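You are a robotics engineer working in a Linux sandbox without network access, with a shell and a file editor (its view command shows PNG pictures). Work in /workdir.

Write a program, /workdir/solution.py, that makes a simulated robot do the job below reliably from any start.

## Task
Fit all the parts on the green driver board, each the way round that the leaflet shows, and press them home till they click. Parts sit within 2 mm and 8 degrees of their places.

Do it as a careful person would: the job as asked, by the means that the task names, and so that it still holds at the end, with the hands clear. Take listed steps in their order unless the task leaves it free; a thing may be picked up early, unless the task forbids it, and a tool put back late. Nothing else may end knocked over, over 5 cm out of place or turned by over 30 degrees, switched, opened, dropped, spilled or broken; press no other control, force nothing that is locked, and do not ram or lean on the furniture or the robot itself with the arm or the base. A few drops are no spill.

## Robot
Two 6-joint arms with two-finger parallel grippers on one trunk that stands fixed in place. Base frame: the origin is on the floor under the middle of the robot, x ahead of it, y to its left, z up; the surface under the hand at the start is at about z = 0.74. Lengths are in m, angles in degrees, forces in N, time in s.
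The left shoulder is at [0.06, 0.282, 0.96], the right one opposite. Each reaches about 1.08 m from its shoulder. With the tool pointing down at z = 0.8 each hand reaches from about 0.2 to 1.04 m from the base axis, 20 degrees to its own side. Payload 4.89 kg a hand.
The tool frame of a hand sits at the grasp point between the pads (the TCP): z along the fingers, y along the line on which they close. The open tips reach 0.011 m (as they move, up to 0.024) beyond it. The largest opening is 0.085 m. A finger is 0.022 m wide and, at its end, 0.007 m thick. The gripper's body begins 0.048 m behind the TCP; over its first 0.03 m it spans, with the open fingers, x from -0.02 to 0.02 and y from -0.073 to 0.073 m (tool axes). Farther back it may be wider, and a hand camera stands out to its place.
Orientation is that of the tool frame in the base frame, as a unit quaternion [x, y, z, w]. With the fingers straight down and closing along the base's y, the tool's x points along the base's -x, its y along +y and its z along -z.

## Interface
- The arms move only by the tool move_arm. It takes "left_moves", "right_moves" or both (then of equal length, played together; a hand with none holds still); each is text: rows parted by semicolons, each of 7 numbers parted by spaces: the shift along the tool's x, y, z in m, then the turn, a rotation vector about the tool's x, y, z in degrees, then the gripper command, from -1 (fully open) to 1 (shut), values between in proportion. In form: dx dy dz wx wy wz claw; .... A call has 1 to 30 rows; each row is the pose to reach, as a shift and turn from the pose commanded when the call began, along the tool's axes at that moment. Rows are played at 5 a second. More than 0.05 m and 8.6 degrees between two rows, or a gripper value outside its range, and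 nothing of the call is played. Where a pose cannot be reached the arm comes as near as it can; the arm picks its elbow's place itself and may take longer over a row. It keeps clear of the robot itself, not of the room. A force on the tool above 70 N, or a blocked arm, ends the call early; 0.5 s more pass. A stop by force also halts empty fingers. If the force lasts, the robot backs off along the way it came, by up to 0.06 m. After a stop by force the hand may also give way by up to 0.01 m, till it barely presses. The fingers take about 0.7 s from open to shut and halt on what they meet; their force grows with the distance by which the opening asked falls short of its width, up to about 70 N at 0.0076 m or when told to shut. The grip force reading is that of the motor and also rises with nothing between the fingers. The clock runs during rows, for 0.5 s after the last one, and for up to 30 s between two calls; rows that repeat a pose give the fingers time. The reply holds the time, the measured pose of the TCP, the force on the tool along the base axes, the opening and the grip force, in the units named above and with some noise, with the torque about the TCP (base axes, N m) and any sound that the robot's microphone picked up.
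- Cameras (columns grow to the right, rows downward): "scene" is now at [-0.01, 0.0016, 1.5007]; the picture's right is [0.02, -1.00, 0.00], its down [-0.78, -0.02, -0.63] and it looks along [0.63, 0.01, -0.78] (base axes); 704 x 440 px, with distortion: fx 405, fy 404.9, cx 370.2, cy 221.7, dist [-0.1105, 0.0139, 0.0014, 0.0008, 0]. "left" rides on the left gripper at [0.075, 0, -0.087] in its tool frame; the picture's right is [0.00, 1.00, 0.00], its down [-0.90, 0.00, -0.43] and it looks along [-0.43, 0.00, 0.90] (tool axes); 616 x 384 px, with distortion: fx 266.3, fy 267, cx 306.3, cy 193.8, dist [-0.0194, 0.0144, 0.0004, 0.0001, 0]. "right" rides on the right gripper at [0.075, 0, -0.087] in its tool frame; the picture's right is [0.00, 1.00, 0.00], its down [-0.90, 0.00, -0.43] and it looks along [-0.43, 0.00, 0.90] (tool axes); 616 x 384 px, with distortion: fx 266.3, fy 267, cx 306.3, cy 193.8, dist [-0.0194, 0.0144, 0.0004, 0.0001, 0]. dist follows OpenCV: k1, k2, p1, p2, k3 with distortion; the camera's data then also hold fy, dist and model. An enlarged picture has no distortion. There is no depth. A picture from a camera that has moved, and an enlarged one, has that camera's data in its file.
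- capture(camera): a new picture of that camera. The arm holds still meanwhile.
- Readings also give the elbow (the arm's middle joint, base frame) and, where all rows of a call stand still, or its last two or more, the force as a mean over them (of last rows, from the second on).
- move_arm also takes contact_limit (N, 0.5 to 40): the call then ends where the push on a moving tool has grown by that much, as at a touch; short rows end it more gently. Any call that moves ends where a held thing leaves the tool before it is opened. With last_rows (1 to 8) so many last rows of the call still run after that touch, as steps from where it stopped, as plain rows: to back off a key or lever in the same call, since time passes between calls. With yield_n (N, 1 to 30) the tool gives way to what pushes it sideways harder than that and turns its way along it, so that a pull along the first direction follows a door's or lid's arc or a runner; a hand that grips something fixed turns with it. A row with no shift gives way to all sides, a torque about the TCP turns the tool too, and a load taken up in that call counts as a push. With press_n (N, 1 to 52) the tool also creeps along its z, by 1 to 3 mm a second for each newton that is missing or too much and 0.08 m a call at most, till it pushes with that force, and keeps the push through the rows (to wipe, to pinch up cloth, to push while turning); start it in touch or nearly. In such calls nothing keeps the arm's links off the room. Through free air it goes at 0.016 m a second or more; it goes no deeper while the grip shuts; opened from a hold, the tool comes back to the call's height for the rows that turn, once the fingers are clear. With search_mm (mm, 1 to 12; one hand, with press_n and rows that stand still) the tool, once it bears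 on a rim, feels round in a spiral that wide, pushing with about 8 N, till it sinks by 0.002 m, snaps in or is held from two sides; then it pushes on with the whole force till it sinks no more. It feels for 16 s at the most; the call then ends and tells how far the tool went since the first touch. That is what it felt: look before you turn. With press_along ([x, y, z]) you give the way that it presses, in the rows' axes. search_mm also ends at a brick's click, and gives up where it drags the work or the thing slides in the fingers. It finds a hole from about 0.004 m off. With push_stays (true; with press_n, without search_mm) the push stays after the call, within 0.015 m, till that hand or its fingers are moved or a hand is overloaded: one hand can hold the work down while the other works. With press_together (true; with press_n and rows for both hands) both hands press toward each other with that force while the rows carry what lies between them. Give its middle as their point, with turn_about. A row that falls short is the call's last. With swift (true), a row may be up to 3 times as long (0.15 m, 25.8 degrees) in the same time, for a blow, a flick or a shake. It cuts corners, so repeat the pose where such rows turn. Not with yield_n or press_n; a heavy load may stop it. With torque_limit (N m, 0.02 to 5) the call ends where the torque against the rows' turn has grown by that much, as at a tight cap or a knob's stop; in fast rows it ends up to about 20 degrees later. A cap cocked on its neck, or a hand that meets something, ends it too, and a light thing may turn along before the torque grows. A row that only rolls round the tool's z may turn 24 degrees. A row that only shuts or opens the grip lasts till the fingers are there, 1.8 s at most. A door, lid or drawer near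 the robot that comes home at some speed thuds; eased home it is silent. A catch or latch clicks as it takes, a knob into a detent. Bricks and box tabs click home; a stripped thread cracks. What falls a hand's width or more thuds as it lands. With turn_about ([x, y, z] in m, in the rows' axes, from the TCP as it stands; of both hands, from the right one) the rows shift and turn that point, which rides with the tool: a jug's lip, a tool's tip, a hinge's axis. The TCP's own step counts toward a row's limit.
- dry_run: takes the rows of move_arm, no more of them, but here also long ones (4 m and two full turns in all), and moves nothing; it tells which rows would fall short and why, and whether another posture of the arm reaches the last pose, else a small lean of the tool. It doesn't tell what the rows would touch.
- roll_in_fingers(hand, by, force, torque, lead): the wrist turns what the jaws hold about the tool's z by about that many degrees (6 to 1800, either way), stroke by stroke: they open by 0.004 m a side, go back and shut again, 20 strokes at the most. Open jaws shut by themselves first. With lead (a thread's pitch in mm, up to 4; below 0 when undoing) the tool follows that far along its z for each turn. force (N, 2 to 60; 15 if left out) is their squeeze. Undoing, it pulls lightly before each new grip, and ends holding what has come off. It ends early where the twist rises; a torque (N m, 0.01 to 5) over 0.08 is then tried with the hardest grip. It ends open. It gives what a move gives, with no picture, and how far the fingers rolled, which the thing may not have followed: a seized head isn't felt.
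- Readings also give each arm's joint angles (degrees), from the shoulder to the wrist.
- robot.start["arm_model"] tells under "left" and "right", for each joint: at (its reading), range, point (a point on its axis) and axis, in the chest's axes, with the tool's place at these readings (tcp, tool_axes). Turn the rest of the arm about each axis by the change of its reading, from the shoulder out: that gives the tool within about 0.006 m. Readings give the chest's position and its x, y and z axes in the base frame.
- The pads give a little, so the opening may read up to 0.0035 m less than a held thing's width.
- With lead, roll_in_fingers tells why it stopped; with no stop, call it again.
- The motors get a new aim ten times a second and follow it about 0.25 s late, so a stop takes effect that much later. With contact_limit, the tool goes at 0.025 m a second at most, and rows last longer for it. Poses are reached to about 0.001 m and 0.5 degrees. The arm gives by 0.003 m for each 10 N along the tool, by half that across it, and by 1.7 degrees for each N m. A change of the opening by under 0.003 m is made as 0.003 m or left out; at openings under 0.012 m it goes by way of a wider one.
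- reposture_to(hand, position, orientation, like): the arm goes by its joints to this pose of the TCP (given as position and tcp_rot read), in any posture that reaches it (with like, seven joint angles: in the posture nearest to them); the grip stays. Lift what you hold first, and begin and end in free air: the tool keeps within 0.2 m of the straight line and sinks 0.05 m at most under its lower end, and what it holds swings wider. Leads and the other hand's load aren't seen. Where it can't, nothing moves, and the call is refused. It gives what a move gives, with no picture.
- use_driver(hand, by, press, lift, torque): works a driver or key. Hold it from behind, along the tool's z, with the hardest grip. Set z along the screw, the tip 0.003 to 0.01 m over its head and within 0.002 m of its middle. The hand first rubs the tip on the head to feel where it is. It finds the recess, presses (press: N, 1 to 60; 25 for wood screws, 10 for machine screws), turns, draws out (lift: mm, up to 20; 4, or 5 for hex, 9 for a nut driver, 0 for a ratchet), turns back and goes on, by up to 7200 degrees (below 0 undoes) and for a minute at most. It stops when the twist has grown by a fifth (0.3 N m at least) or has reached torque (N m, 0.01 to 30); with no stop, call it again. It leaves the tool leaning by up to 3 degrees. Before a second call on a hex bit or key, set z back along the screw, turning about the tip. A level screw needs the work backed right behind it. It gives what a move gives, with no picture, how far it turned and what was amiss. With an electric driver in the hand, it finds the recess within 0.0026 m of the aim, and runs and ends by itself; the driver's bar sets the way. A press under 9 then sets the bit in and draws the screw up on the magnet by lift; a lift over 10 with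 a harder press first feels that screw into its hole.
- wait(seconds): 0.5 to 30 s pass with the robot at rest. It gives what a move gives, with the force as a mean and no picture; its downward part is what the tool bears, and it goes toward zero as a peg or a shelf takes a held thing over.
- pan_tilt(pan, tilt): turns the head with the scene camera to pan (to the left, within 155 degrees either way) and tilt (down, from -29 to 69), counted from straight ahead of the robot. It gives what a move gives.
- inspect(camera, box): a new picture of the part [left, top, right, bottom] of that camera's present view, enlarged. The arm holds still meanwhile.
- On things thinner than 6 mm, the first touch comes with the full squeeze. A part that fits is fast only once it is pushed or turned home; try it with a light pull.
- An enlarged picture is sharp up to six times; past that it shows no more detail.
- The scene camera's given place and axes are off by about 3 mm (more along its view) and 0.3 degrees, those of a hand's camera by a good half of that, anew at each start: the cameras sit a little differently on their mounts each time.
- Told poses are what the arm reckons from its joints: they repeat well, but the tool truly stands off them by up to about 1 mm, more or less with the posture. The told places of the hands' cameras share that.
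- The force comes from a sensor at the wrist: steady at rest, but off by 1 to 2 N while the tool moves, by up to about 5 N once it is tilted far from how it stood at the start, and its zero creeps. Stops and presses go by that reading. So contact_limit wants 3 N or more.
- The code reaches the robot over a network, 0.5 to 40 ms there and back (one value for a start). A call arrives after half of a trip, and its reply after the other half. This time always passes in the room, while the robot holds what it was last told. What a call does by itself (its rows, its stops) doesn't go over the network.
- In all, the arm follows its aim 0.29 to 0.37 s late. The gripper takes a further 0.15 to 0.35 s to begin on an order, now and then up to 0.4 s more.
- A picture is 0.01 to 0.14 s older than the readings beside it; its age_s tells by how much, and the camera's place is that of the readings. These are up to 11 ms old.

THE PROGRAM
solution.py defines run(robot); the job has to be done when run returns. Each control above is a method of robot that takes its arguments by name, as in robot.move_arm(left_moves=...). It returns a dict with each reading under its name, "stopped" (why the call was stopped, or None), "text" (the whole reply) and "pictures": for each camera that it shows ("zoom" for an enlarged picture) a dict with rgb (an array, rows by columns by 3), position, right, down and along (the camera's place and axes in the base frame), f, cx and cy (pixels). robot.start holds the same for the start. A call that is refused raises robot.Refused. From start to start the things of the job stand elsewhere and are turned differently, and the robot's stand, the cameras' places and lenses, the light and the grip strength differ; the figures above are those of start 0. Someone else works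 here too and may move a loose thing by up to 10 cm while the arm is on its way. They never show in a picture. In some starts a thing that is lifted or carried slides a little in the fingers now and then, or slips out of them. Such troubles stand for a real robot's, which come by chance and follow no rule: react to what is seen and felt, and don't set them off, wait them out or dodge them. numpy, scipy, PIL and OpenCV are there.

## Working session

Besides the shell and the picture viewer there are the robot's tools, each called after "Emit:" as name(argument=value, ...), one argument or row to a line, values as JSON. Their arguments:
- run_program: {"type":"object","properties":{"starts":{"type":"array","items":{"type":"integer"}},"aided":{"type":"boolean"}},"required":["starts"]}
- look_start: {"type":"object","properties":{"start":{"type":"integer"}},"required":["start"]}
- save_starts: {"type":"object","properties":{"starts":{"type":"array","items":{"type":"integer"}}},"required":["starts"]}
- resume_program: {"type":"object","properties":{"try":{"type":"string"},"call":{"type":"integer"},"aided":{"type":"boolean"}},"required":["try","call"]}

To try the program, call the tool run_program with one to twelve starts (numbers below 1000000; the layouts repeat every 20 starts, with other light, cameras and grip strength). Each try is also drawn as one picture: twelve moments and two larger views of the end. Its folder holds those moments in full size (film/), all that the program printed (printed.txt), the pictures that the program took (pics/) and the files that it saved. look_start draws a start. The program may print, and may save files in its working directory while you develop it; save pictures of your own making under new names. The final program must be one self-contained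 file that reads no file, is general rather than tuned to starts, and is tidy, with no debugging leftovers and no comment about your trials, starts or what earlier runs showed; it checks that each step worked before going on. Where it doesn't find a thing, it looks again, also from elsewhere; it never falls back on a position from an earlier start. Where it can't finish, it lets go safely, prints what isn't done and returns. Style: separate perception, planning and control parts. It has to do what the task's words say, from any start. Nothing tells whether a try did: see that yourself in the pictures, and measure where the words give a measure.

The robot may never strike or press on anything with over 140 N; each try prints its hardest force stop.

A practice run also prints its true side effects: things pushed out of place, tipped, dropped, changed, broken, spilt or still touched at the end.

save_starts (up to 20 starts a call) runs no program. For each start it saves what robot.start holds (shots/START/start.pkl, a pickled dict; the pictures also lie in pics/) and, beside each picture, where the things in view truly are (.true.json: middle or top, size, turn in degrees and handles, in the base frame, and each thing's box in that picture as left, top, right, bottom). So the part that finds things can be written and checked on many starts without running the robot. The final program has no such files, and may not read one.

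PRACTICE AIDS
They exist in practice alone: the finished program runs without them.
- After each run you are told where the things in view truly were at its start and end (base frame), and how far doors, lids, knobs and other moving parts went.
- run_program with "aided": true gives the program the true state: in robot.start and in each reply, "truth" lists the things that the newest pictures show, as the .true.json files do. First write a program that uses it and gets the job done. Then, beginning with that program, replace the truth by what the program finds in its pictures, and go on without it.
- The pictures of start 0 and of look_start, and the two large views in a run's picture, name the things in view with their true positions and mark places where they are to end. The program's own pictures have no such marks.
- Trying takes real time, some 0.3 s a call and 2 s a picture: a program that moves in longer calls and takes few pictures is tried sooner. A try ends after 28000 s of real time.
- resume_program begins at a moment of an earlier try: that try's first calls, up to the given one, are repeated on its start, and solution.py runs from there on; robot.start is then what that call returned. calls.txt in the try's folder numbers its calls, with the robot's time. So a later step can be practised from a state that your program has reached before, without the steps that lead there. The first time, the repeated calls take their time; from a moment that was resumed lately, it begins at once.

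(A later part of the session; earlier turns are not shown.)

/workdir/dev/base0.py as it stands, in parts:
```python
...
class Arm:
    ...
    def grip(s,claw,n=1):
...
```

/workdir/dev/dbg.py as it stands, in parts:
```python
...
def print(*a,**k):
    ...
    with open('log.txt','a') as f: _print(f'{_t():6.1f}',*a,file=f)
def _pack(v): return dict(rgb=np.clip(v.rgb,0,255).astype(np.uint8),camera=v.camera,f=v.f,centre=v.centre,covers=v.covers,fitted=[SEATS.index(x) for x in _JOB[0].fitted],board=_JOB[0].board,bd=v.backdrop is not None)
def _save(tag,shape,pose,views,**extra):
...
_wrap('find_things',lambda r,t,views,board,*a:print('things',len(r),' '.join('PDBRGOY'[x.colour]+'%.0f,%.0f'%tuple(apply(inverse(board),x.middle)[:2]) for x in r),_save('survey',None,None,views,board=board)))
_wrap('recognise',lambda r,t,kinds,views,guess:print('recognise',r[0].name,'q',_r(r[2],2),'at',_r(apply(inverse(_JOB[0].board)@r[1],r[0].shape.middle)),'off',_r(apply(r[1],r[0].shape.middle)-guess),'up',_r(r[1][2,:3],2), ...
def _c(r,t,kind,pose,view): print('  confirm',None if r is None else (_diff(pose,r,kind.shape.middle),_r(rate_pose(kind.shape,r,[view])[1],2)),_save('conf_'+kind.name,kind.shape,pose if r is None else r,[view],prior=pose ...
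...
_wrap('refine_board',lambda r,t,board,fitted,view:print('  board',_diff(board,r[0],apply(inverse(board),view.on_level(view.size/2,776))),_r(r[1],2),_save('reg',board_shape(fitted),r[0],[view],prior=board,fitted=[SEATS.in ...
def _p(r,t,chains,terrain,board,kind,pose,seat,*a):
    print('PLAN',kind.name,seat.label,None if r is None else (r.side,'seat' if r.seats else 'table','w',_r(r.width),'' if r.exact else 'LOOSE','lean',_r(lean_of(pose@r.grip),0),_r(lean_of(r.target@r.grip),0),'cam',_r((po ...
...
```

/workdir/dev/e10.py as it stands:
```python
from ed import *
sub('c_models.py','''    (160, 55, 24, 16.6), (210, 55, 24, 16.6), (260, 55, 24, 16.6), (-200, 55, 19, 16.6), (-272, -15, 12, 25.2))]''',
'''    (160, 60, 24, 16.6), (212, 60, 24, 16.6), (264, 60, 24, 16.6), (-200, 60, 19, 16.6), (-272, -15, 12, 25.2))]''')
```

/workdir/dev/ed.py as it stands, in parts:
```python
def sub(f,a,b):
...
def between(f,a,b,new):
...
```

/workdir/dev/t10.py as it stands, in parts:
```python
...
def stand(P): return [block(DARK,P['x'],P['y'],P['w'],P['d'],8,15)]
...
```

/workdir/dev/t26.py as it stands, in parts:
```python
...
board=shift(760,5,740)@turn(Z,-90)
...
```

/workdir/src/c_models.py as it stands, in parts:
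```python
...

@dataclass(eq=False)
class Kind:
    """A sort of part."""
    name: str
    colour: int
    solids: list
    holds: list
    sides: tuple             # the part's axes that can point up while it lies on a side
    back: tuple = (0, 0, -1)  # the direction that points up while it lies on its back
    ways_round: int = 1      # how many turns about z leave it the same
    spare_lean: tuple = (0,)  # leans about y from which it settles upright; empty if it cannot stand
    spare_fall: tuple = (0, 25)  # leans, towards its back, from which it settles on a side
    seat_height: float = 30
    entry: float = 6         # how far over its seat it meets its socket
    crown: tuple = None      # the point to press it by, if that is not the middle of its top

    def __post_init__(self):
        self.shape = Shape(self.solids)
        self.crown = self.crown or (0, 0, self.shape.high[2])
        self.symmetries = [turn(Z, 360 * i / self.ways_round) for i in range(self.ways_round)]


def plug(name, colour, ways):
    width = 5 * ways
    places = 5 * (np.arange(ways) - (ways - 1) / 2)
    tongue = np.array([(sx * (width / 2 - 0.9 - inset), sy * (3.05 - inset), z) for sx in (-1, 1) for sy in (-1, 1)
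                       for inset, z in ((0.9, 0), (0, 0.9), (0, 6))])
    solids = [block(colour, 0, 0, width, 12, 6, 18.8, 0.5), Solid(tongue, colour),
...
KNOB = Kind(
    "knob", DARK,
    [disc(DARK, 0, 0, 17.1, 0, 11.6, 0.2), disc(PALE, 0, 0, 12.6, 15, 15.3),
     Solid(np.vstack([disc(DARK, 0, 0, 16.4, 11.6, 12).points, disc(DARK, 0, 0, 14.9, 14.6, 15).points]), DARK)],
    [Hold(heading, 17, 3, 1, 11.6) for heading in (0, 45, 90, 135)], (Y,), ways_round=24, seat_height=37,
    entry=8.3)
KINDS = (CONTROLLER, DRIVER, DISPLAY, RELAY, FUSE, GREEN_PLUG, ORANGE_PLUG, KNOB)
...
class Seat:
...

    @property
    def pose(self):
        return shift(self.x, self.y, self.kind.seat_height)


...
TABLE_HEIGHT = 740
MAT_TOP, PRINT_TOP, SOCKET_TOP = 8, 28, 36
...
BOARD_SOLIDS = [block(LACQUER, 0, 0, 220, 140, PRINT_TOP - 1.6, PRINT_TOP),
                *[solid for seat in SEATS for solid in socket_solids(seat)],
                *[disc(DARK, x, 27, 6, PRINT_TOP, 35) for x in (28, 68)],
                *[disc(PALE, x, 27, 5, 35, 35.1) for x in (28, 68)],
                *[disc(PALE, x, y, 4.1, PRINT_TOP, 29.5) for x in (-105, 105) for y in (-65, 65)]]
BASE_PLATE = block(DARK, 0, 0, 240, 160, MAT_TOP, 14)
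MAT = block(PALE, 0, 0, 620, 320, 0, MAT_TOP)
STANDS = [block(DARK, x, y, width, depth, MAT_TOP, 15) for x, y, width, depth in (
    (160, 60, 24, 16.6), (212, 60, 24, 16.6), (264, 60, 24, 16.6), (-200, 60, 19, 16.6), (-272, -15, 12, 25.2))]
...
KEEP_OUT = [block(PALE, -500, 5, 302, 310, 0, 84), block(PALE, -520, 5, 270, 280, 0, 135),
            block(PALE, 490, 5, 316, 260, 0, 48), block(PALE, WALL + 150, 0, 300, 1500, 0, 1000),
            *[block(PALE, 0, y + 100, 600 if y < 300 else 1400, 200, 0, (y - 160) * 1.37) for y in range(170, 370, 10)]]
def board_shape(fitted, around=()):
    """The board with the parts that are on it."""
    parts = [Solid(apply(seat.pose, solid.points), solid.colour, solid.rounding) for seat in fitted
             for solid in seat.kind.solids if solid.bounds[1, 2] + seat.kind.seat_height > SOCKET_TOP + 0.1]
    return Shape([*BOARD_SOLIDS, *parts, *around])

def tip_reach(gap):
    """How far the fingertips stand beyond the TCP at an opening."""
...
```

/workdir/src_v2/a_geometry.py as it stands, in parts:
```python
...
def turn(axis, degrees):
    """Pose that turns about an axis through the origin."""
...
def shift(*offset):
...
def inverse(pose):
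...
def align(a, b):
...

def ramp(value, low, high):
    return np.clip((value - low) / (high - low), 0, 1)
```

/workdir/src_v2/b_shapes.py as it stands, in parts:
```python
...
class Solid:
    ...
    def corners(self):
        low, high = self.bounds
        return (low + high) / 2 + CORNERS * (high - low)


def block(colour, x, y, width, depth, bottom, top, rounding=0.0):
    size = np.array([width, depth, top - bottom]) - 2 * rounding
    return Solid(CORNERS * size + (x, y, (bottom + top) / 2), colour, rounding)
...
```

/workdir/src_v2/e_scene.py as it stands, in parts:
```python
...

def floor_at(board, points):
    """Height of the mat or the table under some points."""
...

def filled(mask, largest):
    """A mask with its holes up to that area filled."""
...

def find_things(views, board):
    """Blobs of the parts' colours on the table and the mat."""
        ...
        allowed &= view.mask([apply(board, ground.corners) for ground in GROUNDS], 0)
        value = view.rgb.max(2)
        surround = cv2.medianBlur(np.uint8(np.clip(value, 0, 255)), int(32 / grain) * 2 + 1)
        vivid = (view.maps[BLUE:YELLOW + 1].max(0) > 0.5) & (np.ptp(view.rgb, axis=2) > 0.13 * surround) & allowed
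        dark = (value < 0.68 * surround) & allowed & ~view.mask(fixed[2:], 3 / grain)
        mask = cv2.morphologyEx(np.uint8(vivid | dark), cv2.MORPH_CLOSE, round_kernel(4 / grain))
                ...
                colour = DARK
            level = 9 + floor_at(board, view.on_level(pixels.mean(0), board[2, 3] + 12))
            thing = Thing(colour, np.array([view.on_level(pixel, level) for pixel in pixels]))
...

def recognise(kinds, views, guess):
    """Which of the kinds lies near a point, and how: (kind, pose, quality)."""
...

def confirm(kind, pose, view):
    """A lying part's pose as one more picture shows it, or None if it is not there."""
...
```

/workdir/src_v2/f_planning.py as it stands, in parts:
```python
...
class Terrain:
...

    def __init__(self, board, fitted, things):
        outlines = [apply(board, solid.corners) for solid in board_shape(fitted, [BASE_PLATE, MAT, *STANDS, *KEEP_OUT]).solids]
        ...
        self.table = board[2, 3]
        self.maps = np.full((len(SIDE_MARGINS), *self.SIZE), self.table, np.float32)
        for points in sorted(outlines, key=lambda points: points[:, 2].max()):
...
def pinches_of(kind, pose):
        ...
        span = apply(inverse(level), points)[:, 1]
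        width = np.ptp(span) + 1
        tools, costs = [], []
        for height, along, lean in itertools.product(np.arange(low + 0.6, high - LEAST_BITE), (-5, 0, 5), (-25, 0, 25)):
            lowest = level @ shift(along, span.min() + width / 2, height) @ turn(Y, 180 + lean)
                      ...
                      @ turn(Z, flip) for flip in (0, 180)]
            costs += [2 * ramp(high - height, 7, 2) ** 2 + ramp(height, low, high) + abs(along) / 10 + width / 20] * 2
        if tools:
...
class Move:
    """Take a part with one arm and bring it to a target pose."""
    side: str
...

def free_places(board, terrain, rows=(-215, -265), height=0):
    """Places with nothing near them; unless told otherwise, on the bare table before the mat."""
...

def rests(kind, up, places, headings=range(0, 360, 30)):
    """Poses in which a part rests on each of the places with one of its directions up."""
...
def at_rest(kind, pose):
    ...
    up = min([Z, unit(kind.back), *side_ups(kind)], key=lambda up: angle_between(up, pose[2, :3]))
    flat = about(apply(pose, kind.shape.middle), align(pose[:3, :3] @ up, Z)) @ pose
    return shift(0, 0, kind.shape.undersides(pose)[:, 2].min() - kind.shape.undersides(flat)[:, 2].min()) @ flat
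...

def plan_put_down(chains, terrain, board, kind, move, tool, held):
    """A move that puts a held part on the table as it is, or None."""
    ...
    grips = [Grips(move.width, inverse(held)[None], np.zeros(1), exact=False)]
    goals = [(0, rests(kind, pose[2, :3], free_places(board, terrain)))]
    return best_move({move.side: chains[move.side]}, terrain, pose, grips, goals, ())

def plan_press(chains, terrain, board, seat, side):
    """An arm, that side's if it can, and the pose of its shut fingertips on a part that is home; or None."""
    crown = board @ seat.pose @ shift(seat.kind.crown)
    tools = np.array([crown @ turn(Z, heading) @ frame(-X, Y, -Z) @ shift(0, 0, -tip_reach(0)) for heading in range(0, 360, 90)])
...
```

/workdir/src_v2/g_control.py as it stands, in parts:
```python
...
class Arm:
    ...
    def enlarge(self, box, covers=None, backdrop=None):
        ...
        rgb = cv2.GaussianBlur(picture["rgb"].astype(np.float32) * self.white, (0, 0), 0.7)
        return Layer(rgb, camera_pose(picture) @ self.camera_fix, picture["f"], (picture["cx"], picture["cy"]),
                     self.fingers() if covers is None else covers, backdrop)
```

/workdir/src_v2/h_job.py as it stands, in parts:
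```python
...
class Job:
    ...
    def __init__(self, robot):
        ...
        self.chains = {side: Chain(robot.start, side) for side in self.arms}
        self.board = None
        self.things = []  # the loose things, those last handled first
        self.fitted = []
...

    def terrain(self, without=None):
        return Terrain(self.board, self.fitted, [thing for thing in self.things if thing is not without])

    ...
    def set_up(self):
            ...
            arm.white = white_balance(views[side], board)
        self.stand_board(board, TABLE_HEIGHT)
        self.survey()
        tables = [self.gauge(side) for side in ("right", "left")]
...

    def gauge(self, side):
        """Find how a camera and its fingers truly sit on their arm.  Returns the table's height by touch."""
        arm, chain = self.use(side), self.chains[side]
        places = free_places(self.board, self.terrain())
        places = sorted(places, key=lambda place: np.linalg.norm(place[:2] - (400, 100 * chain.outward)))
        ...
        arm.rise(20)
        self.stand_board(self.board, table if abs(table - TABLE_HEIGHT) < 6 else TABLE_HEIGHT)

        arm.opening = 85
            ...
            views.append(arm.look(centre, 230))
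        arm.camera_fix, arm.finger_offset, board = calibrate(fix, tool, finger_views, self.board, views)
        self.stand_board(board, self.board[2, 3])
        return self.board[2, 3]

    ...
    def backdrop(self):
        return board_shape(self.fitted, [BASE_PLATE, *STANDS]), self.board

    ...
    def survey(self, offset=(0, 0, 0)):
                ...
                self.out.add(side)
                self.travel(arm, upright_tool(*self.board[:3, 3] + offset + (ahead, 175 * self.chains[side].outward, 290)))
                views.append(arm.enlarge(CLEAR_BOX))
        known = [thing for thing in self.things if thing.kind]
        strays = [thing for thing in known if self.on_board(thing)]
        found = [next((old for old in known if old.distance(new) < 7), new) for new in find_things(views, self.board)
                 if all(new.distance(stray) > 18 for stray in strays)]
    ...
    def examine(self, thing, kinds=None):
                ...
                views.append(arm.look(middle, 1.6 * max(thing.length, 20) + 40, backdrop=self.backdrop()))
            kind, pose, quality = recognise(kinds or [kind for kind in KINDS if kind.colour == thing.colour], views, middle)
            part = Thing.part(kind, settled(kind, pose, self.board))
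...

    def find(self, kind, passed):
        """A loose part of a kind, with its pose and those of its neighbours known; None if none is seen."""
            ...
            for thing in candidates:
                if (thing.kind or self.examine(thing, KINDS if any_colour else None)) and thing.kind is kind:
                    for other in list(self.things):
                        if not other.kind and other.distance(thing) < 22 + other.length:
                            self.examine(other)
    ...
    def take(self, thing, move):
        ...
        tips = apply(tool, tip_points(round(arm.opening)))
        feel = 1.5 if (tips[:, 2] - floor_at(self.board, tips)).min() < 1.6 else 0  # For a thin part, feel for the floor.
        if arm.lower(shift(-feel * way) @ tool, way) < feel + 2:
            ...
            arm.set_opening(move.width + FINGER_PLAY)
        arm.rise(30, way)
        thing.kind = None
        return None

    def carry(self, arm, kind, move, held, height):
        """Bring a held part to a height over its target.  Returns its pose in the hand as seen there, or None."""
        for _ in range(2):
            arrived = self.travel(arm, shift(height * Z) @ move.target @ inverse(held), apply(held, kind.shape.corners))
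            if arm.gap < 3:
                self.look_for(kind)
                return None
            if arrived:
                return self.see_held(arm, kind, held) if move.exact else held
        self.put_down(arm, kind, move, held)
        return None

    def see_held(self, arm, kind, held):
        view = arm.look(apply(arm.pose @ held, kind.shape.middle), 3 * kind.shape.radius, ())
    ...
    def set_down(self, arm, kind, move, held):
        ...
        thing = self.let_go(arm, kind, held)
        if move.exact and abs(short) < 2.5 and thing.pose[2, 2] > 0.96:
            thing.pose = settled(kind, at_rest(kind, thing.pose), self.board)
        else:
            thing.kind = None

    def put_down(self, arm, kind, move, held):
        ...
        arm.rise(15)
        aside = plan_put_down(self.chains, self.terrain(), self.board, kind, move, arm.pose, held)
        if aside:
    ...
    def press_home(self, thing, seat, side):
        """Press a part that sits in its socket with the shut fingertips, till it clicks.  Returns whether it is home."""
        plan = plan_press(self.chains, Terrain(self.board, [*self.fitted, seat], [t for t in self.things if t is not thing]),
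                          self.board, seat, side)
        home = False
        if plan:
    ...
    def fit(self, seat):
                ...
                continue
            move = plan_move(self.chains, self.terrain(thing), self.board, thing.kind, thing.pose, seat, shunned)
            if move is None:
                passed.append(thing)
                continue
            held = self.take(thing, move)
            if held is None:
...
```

```bash
cd /workdir/dev; cat > e11.py <<'E'
from ed import *
# ---- shapes
sub('b_shapes.py','''        return (low + high) / 2 + CORNERS * (high - low)
''','''        return (low + high) / 2 + CORNERS * (high - low)

    def moved(self, pose):
        return replace(self, points=apply(pose, self.points))
''')
sub('c_models.py','''    parts = [Solid(apply(seat.pose, solid.points), solid.colour, solid.rounding) for seat in fitted
             for solid in seat.kind.solids if solid.bounds[1, 2] + seat.kind.seat_height > SOCKET_TOP + 0.1]''',
'''    parts = [solid.moved(seat.pose) for seat in fitted for solid in seat.kind.solids
             if solid.bounds[1, 2] + seat.kind.seat_height > SOCKET_TOP + 0.1]''')
sub('c_models.py','''MAT = block(PALE''','''
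# The mat and what stands on and round it, in the mat's frame.  That is the board's, till the board shifts.
MAT = block(PALE''')
# ---- scene
between('e_scene.py','@dataclass(eq=False)\nclass Thing','    @property\n    def length','''@dataclass(eq=False)
class Thing:
    """A loose thing.  Its kind is known once it has been looked at closely, its pose till it is disturbed."""
    colour: int
    outline: np.ndarray
    kind: Kind = None
    pose: np.ndarray = None

    def become(self, kind, pose):
        self.colour, self.outline, self.kind, self.pose = kind.colour, apply(pose, kind.shape.points), kind, pose
        return self

    @classmethod
    def part(cls, kind, pose):
        return cls(None, None).become(kind, pose)

    @property
    def posed(self):
        return self.pose is not None

    @property
    def middle(self):
        if self.posed:
            return apply(self.pose, self.kind.shape.middle)
        return (self.outline.min(0) + self.outline.max(0)) / 2

''')
between('e_scene.py','def floor_at','def filled','''def floor_at(mat, points, margin=1.5):
    """Height of the mat or the table under some points."""
    on_mat = np.all(np.abs(apply(inverse(mat), points)[..., :2]) < MAT.bounds[1, :2] - margin, axis=-1)
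    return mat[2, 3] + MAT_TOP * on_mat


def height_over_floor(kind, pose, mat, margin=1.5):
    points = kind.shape.undersides(pose)
    return (points[:, 2] - floor_at(mat, points, margin)).min()


''')
between('e_scene.py','def find_things','        value = view.rgb.max(2)','''def find_things(views, mat, board):
    """Blobs of the parts' colours on the table and the mat."""
    found = []
    for view in views:
        grain = view.grain(view.on_level(view.size / 2, mat[2, 3]))
        allowed = view.seen & view.mask([apply(mat, ground.corners) for ground in GROUNDS], 0)
        allowed &= ~view.mask([apply(board, np.vstack([BOARD_SOLIDS[0].corners, BASE_PLATE.corners]))], 2 / grain)
        stands = view.mask([apply(mat, stand.corners) for stand in STANDS], 5 / grain)
''')
sub('e_scene.py','~view.mask(fixed[2:], 3 / grain)','~stands')
sub('e_scene.py','level = 9 + floor_at(board, view.on_level(pixels.mean(0), board[2, 3] + 12))','level = 9 + floor_at(mat, view.on_level(pixels.mean(0), mat[2, 3] + 12))')
between('e_scene.py','def recognise','def confirm','''def recognise(kinds, views, guess, mat):
    """Which of the kinds lies near a point, and how: (kind, pose, quality)."""
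    fits = []

    def add_fits(kind, start):
        level = fit_pose(kind.shape, start, views, slack=(20, 20, 20, 0.1, 0.1, 40))
        for pose in (level, fit_pose(kind.shape, level, views, NEAR_FIT), fit_pose(kind.shape, start, views)):
            evidence, quality = rate_pose(kind.shape, pose, views)
            sunk = height_over_floor(kind, pose, mat, 5) < -3.5
            fits.append((evidence - 1000 * sunk, 0 if sunk else quality, kind, pose))

    def best_fit():
        return max(fits, key=lambda fit: fit[0])[1:]

    tried = {kind: [] for kind in kinds}
    for leaning, count in ((False, 3), (False, 6), (True, 5)):
        for kind in kinds:
            enough = len(tried[kind]) + count
            for _, pose in match_attitudes(kind.shape, attitudes_of(kind, leaning), views, guess, 14):
                if len(tried[kind]) < enough and all(np.linalg.norm(turn_between(pose, old)) > 20 for old in tried[kind]):
                    tried[kind].append(pose)
                    add_fits(kind, pose)
        _, kind, best = best_fit()
        for pose in [best] + variants_of(kind, best):
            add_fits(kind, pose)
        if best_fit()[0] > 0.6:
            break
    quality, kind, pose = best_fit()
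    if kind is KNOB and abs(pose[2, 2]) < 0.985:  # Any diameter of a knob will do for x: take the level one.
        across = pose[:3, :3].T @ np.cross(Z, pose[:3, 2])
        pose = pose @ turn(Z, np.degrees(np.arctan2(across[1], across[0])))
    return kind, pose, quality


def settled(kind, pose, mat):
    """A pose brought down or up onto the mat or the table if it is near them, and plumb if it is nearly so."""
    middle = apply(pose, kind.shape.middle)
    plumb = about(middle, align(pose[:3, 2], Z)) @ pose if angle_between(pose[:3, 2], Z) < 3 else pose
    room = height_over_floor(kind, plumb, mat)
    return shift(-room * Z) @ plumb if -4 < room < 2 else pose


''')
# ---- planning
between('f_planning.py','    def __init__(self, board, fitted, things):','        self.maps = ','''    def __init__(self, mat, board, fitted, things):
        self.mat, self.board, self.table = mat, board, mat[2, 3]
        outlines = [apply(board, solid.corners) for solid in board_shape(fitted, [BASE_PLATE]).solids]
        outlines += [apply(mat, solid.corners) for solid in (MAT, *STANDS, *KEEP_OUT)]
        for thing in things:
            if thing.posed:
                outlines += [apply(thing.pose, solid.corners) for solid in thing.kind.solids]
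            else:
                outlines.append(np.vstack([thing.outline + (x, y, 15) for x in (-3, 3) for y in (-3, 3)]))
''')
between('f_planning.py','def free_places','def rests','''def free_places(terrain, rows=(-215, -265), height=0):
    """Places with nothing near them and room for a hand; unless told otherwise, on the bare table before the mat."""
    places = apply(terrain.mat, [(x, y, height) for y in rows for x in range(-280, 281, 70)])
    places = places[places[:, 0] > 370]
    rings = np.array([(r * np.cos(a), r * np.sin(a), 0) for r in (0, 0.53, 1) for a in np.arange(12) * np.pi / 6])
    near, round_about = (terrain.height(places[:, None] + radius * rings, WIDE).max(1) for radius in (38, 100))
    return places[(near < terrain.table + height + 1) & (round_about < terrain.table + 70)]


''')
between('f_planning.py','    flat = about(apply(pose, kind.shape.middle), align(','def plan_put_down','''    points = kind.shape.undersides(pose)
    low = points[:, 2].min()
    flat = about(points[points[:, 2] < low + 0.5].mean(0), align(pose[:3, :3] @ up, Z)) @ pose
    return shift(0, 0, low - kind.shape.undersides(flat)[:, 2].min()) @ flat


def overhanging_rests(kind, up, side, terrain):
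    """Poses in which a part lies on the mat with one of its sides out over the front edge."""
    half = abs((kind.shape.high - kind.shape.middle) @ side)
    places = free_places(terrain, [MAT.bounds[0, 1] + max(half - 9, 0.35 * half, 3.5)], MAT_TOP)
    (x, y, _), (to_x, to_y) = apply(align(up, Z), side), -terrain.mat[:2, 1]
    return rests(kind, up, places, [np.degrees(np.arctan2(to_y, to_x) - np.arctan2(y, x))])


def pushes_of(chains, terrain, kind, pose):
    """Moves that slide a lying part a little way with the shut fingers, the cheapest first."""
    points = kind.shape.undersides(pose)
    middle = np.append(apply(pose, kind.shape.middle)[:2], points[:, 2].min())
    moves = []
    for heading in range(0, 360, 30):
        ahead = shift(middle) @ turn(Z, heading)
        rear = apply(inverse(ahead), points)[:, 0].min()
        tips = [shift(rear - 14, 0, 0.6 + 11 * np.sin(np.radians(lean))) @ turn(Y, 180 + lean) for lean in (0, 15, 30)]
        tips.append(shift(rear - 13, 0, 0.6) @ turn(Z, 90) @ turn(Y, 180))
        tools = np.array([ahead @ tip @ shift(0, 0, -tip_reach(0)) @ turn(Z, flip) for tip in tips for flip in (0, 180)])
        grips = [Grips(0, inverse(pose) @ tools, np.zeros(len(tools)), exact=False)]
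        for distance in (40, 70):
            way = np.array([shift(step * ahead[:3, 0]) @ pose for step in range(10, distance + 1, 5)])
            if terrain.room(placed(way, kind.shape.corners), TIGHT).min() > -2.5:
                moves.append(best_move(chains, terrain, pose, grips, [(distance / 100, way[-1:])], ()))
    return sorted(filter(None, moves), key=lambda move: move.cost)


def plan_move(chains, terrain, kind, pose, seat, shunned):
    """The next move that brings a part nearer to its seat, or None.

    A part goes straight to its seat if it can.  Else it is stood up on the table, or laid on a side from
    which it can be stood up; a part on its back may go to the mat's edge first, for a deeper grip.
    Failing all that, it is lifted or pushed into the open.
    """
    places, up, grips = free_places(terrain), pose[2, :3], grips_of(kind)
    ways_round = kind.symmetries[::3 if kind is KNOB else 1]
    seated = [(0, (terrain.board @ shift(PROUD * Z) @ seat.pose @ same)[None]) for same in ways_round]
    standing = [(min(abs(lean) / 12, 1), rests(kind, apply(turn(Y, lean), Z), places)) for lean in kind.spare_lean]
    lying = [(fall / 30, rests(kind, apply(turn(np.cross(Z, side), fall), side), places))
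             for side in side_ups(kind) for fall in kind.spare_fall]

    def via(start, all_grips, goals, shun, goes_on):
        """The cheapest move to a goal from which the part can go on."""
        for _ in range(12):
            move = best_move(chains, terrain, start, all_grips, goals, shun)
            if move is None or goes_on(at_rest(kind, move.target)):
                return move
            goals = [(cost, poses[np.abs(poses - move.target)[:, :3, :3].max((1, 2)) > 0.1]) for cost, poses in goals]
        return None

    def to_seat(start, shun=()):
        move = best_move(chains, terrain, start, grips, seated, shun, 2 if kind.spare_lean else 55)
        return move and replace(move, seats=True)

    def advance(start, shun=()):
        return to_seat(start, shun) or via(start, grips, standing, shun, to_seat)

    def onward(start, shun=()):
        return advance(start, shun) or via(start, grips, lying, shun, advance)

    def cost_from(start):
        move = onward(start)
        return move.cost if move else np.inf

    def lift_out(start, shun=()):
        any_grips, in_the_open = grips + pinches_of(kind, start), [(0, rests(kind, start[2, :3], places))]
        return via(start, any_grips, in_the_open, shun, onward) or best_move(
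            chains, terrain, start, any_grips, in_the_open, shun)

    def push_out():
        pushes = pushes_of(chains, terrain, kind, pose)
        useful = (push for push in pushes if onward(push.target) or lift_out(push.target))
        return next(useful, pushes[len(shunned) % len(pushes)] if pushes else None)

    move = onward(pose, shunned)
    if up[2] < -0.8 and (move is None or move.cost > 4):
        overhanging = [(0, overhanging_rests(kind, up, side, terrain)) for side in (X, -X, Y, -Y)]
        to_beat = cost_from(pose) - 0.4
        move = via(pose, grips, overhanging, shunned, lambda start: cost_from(start) < to_beat) or move
    return move or lift_out(pose, shunned) or push_out()


''')
sub('f_planning.py','def plan_put_down(chains, terrain, board, kind','def plan_put_down(chains, terrain, kind')
sub('f_planning.py','free_places(board, terrain)))]','free_places(terrain)))]')
sub('f_planning.py','def plan_press(chains, terrain, board, seat, side)','def plan_press(chains, terrain, seat, side)')
sub('f_planning.py','crown = board @ seat.pose','crown = terrain.board @ seat.pose')
sub('f_planning.py','''        width = np.ptp(span) + 1
''','''        width = np.ptp(span) + 1
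        top = min(points[np.abs(span - end) < 1, 2].max() for end in (span.min(), span.max()))
''')
sub('f_planning.py','np.arange(low + 0.6, high - LEAST_BITE)','np.arange(low + 0.6, top - LEAST_BITE)')
sub('f_planning.py','2 * ramp(high - height, 7, 2) ** 2','2 * ramp(top - height, 7, 2) ** 2')
sub('f_planning.py','"""Take a part with one arm and bring it to a target pose."""','"""Take a part with one arm, or push it if the width is 0, and bring it to a target pose."""')
# ---- control
sub('g_control.py','''        return Layer(rgb, camera_pose(picture) @ self.camera_fix, picture''','''        return Layer(rgb, self.told @ self.mount @ self.camera_fix, picture''')
# ---- job
sub('h_job.py','        self.board = None\n','        self.mat = self.board = None\n')
sub('h_job.py','''    def terrain(self, without=None):
        return Terrain(self.board, self.fitted, [thing for thing in self.things if thing is not without])''',
'''    def terrain(self, without=None, filled=()):
        things = [thing for thing in self.things if thing is not without]
        return Terrain(self.mat, self.board, [*self.fitted, *filled], things)''')
between('h_job.py','        self.stand_board(board, TABLE_HEIGHT)\n','    def gauge','''        self.mat = self.board = levelled(board, TABLE_HEIGHT)
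        self.survey()
        tables = [self.gauge(side) for side in ("right", "left")]
        self.mat = self.board = levelled(self.board, np.mean(tables))
        return True

''')
sub('h_job.py','free_places(self.board, self.terrain())','free_places(self.terrain())')
sub('h_job.py','''        self.stand_board(self.board, table if abs(table - TABLE_HEIGHT) < 6 else TABLE_HEIGHT)
''','''        table = table if abs(table - TABLE_HEIGHT) < 6 else TABLE_HEIGHT
''')
sub('h_job.py','''        arm.camera_fix, arm.finger_offset, board = calibrate(fix, tool, finger_views, self.board, views)
        self.stand_board(board, self.board[2, 3])
        return self.board[2, 3]''','''        arm.camera_fix, arm.finger_offset, board = calibrate(fix, tool, finger_views, levelled(self.board, table), views)
        self.mat = self.board = levelled(board, table)
        return table''')
sub('h_job.py','''        return board_shape(self.fitted, [BASE_PLATE, *STANDS]), self.board''','''        stands = [stand.moved(inverse(self.board) @ self.mat) for stand in STANDS]
        return board_shape(self.fitted, [BASE_PLATE, *stands]), self.board''')
sub('h_job.py','upright_tool(*self.board[:3, 3] + offset + (ahead','upright_tool(*self.mat[:3, 3] + offset + (ahead')
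sub('h_job.py','find_things(views, self.board)','find_things(views, self.mat, self.board)')
sub('h_job.py','known = [thing for thing in self.things if thing.kind]','known = [thing for thing in self.things if thing.posed]')
between('h_job.py','            kind, pose, quality = recognise(','    def find(self','''            kinds = kinds or [kind for kind in KINDS if kind.colour == thing.colour and thing.kind in (None, kind)]
            kind, pose, quality = recognise(kinds, views, middle, self.mat)
            part = Thing.part(kind, settled(kind, pose, self.mat))
            others = [other.middle for other in self.things if other.posed and other is not thing]
            others += [apply(self.board @ seat.pose, seat.kind.shape.middle) for seat in self.fitted]
            if quality > kind.least_fit and all(np.linalg.norm(part.middle - other) > 7 for other in others):
                thing.become(kind, part.pose)
                return True
        self.things.remove(thing)
        return False

''')
sub('h_job.py','if (thing.kind or self.examine(thing, KINDS','if (thing.posed or self.examine(thing, KINDS')
sub('h_job.py','if not other.kind and other.distance','if not other.posed and other.distance')
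sub('h_job.py','floor_at(self.board, tips)','floor_at(self.mat, tips)')
sub('h_job.py','''        arm.rise(30, way)
        thing.kind = None
        return None
''','''        arm.rise(30, way)
        thing.pose = None
        return None

    def push(self, thing, move):
        """Slide a part along with the shut fingers."""
        arm, tool = self.use(move.side), thing.pose @ move.grip
        arm.opening = 0
        if self.travel(arm, shift(28 * Z) @ tool):
            if arm.lower(shift(-1.5 * Z) @ tool) < 3.5:
                start = shift(0.5 * Z) @ arm.pose
                end = move.target @ inverse(thing.pose) @ start
                arm.play([start] + straight(start, end, 4), contact_limit=8)
                thing.become(thing.kind, shift((arm.pose - start)[:2, 3], 0) @ thing.pose)
            arm.rise(30)
        thing.pose = None
''')
sub('h_job.py','''        if move.exact and abs(short) < 2.5 and thing.pose[2, 2] > 0.96:
            thing.pose = settled(kind, at_rest(kind, thing.pose), self.board)
        else:
            thing.kind = None
''','''        sure = move.exact and abs(short) < 2.5 and thing.pose[2, 2] > 0.99
        thing.become(kind, settled(kind, at_rest(kind, thing.pose), self.mat))
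        if not sure:
            thing.pose = None
''')
sub('h_job.py','plan_put_down(self.chains, self.terrain(), self.board, kind','plan_put_down(self.chains, self.terrain(), kind')
sub('h_job.py','self.stand_board(board, self.board[2, 3])','self.board = levelled(board, self.mat[2, 3])')
between('h_job.py','        plan = plan_press(','        home = False','''        plan = plan_press(self.chains, self.terrain(thing, [seat]), seat, side)
''')
sub('h_job.py','''self.terrain(thing), self.board, thing.kind, thing.pose, seat, shunned)
            if move is None:
                passed.append(thing)
                continue
''','''self.terrain(thing), thing.kind, thing.pose, seat, shunned)
            if move is None:
                passed.append(thing)
                continue
            if move.width == 0:
                self.push(thing, move)
                shunned.append(move)
                continue
''')
sub('a_geometry.py','''def ramp(''','''def levelled(pose, height):
    """A pose set upright at a height."""
    return shift(pose[:2, 3], height) @ turn(Z, np.degrees(np.arctan2(pose[1, 0], pose[0, 0])))


def ramp(''')
sub('c_models.py','''    crown: tuple = None ''','''    least_fit: float = 0.3   # the quality of fit from which it counts as recognised
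    crown: tuple = None ''')
sub('c_models.py','entry=8.3)','entry=8.3, least_fit=0.48)')
sub('/workdir/dev/dbg.py',"lambda r,t,kinds,views,guess:print('recognise'","lambda r,t,kinds,views,guess,mat:print('recognise'")
sub('/workdir/dev/dbg.py',"def _p(r,t,chains,terrain,board,kind,pose,seat,*a)","def _p(r,t,chains,terrain,kind,pose,seat,*a)")
sub('/workdir/dev/dbg.py',"board=_JOB[0].board,bd=","board=_JOB[0].board,mat=_JOB[0].mat,bd=")
E
python e11.py; cat t26.py t28.py | head -70
```

```text
from util import *
import pickle,time
st=pickle.load(open('../shots/4/start.pkl','rb')); chains={side:Chain(st,side) for side in ('left','right')}
board=shift(760,5,740)@turn(Z,-90)
def sim(kind,pose,seat):
    for i in range(6):
        t=time.process_time(); m=plan_move(chains,Terrain(board,[],[]),board,kind,pose,seat,())
        print(kind.name,np.round(apply(inverse(board)@pose,kind.shape.middle)),pose[2,:3].round(2),None if m is None else (m.side,m.seats,float(round(m.width,1)),m.exact,int(lean_of(pose@m.grip)),int(lean_of(m.target@m.grip)),float(round(m.cost,2))),round(time.process_time()-t,1))
        if m is None or m.seats: break
        pose=m.target if m.target[2,2]<-0.95 else at_rest(kind,m.target)
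P=apply(board,[(-174,-190,0)])
sim(CONTROLLER,rests(CONTROLLER,unit((-0.07,0,-1)),P,[20])[0],SEATS[0])
for i in (4,1,5,8,12): sim(SEATS[i].kind,rests(SEATS[i].kind,-Z,P,[20])[0],SEATS[i])
sim(FUSE,rests(FUSE,unit((0.5,-0.86,0.07)),apply(board,[(-318,-9,0)]),[90])[0],SEATS[7])
sim(FUSE,rests(FUSE,unit((0.5,-0.86,0.07)),apply(board,[(-318,-9,0)]),[0])[0],SEATS[7])
print([plan_press(chains,Terrain(board,SEATS,[]),board,s,'left') is not None for s in SEATS])
from util import *
import pickle,time
st=pickle.load(open('../shots/4/start.pkl','rb')); chains={side:Chain(st,side) for side in ('left','right')}
def sim(board,kind,pose,seat):
    out=[]
    for i in range(6):
        t=time.process_time(); m=plan_move(chains,Terrain(board,[],[]),board,kind,pose,seat,())
        out.append('NONE' if m is None else '%s w%.0f%s %d/%d c%.1f y%.0f z%.1f (%.0fs)'%(m.side[0],m.width,'' if m.exact else 'L',lean_of(pose@m.grip),lean_of(m.target@m.grip),m.cost,apply(inverse(board)@m.target,kind.shape.middle)[1],m.target[2,2],time.process_time()-t))
        if m is None or m.seats: break
        pose=at_rest(kind,m.target)
    print(kind.name,' | '.join(out))
for bx in (760,610):
  board=shift(bx,5,740)@turn(Z,-90)
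  for p,h in (((-174,-190,0),20),((200,-60,8),100),((-220,100,8),230)):
    P=apply(board,[p])
    for i in (0,): sim(board,SEATS[i].kind,rests(SEATS[i].kind,unit(SEATS[i].kind.back),P,[h])[0],SEATS[i])
```

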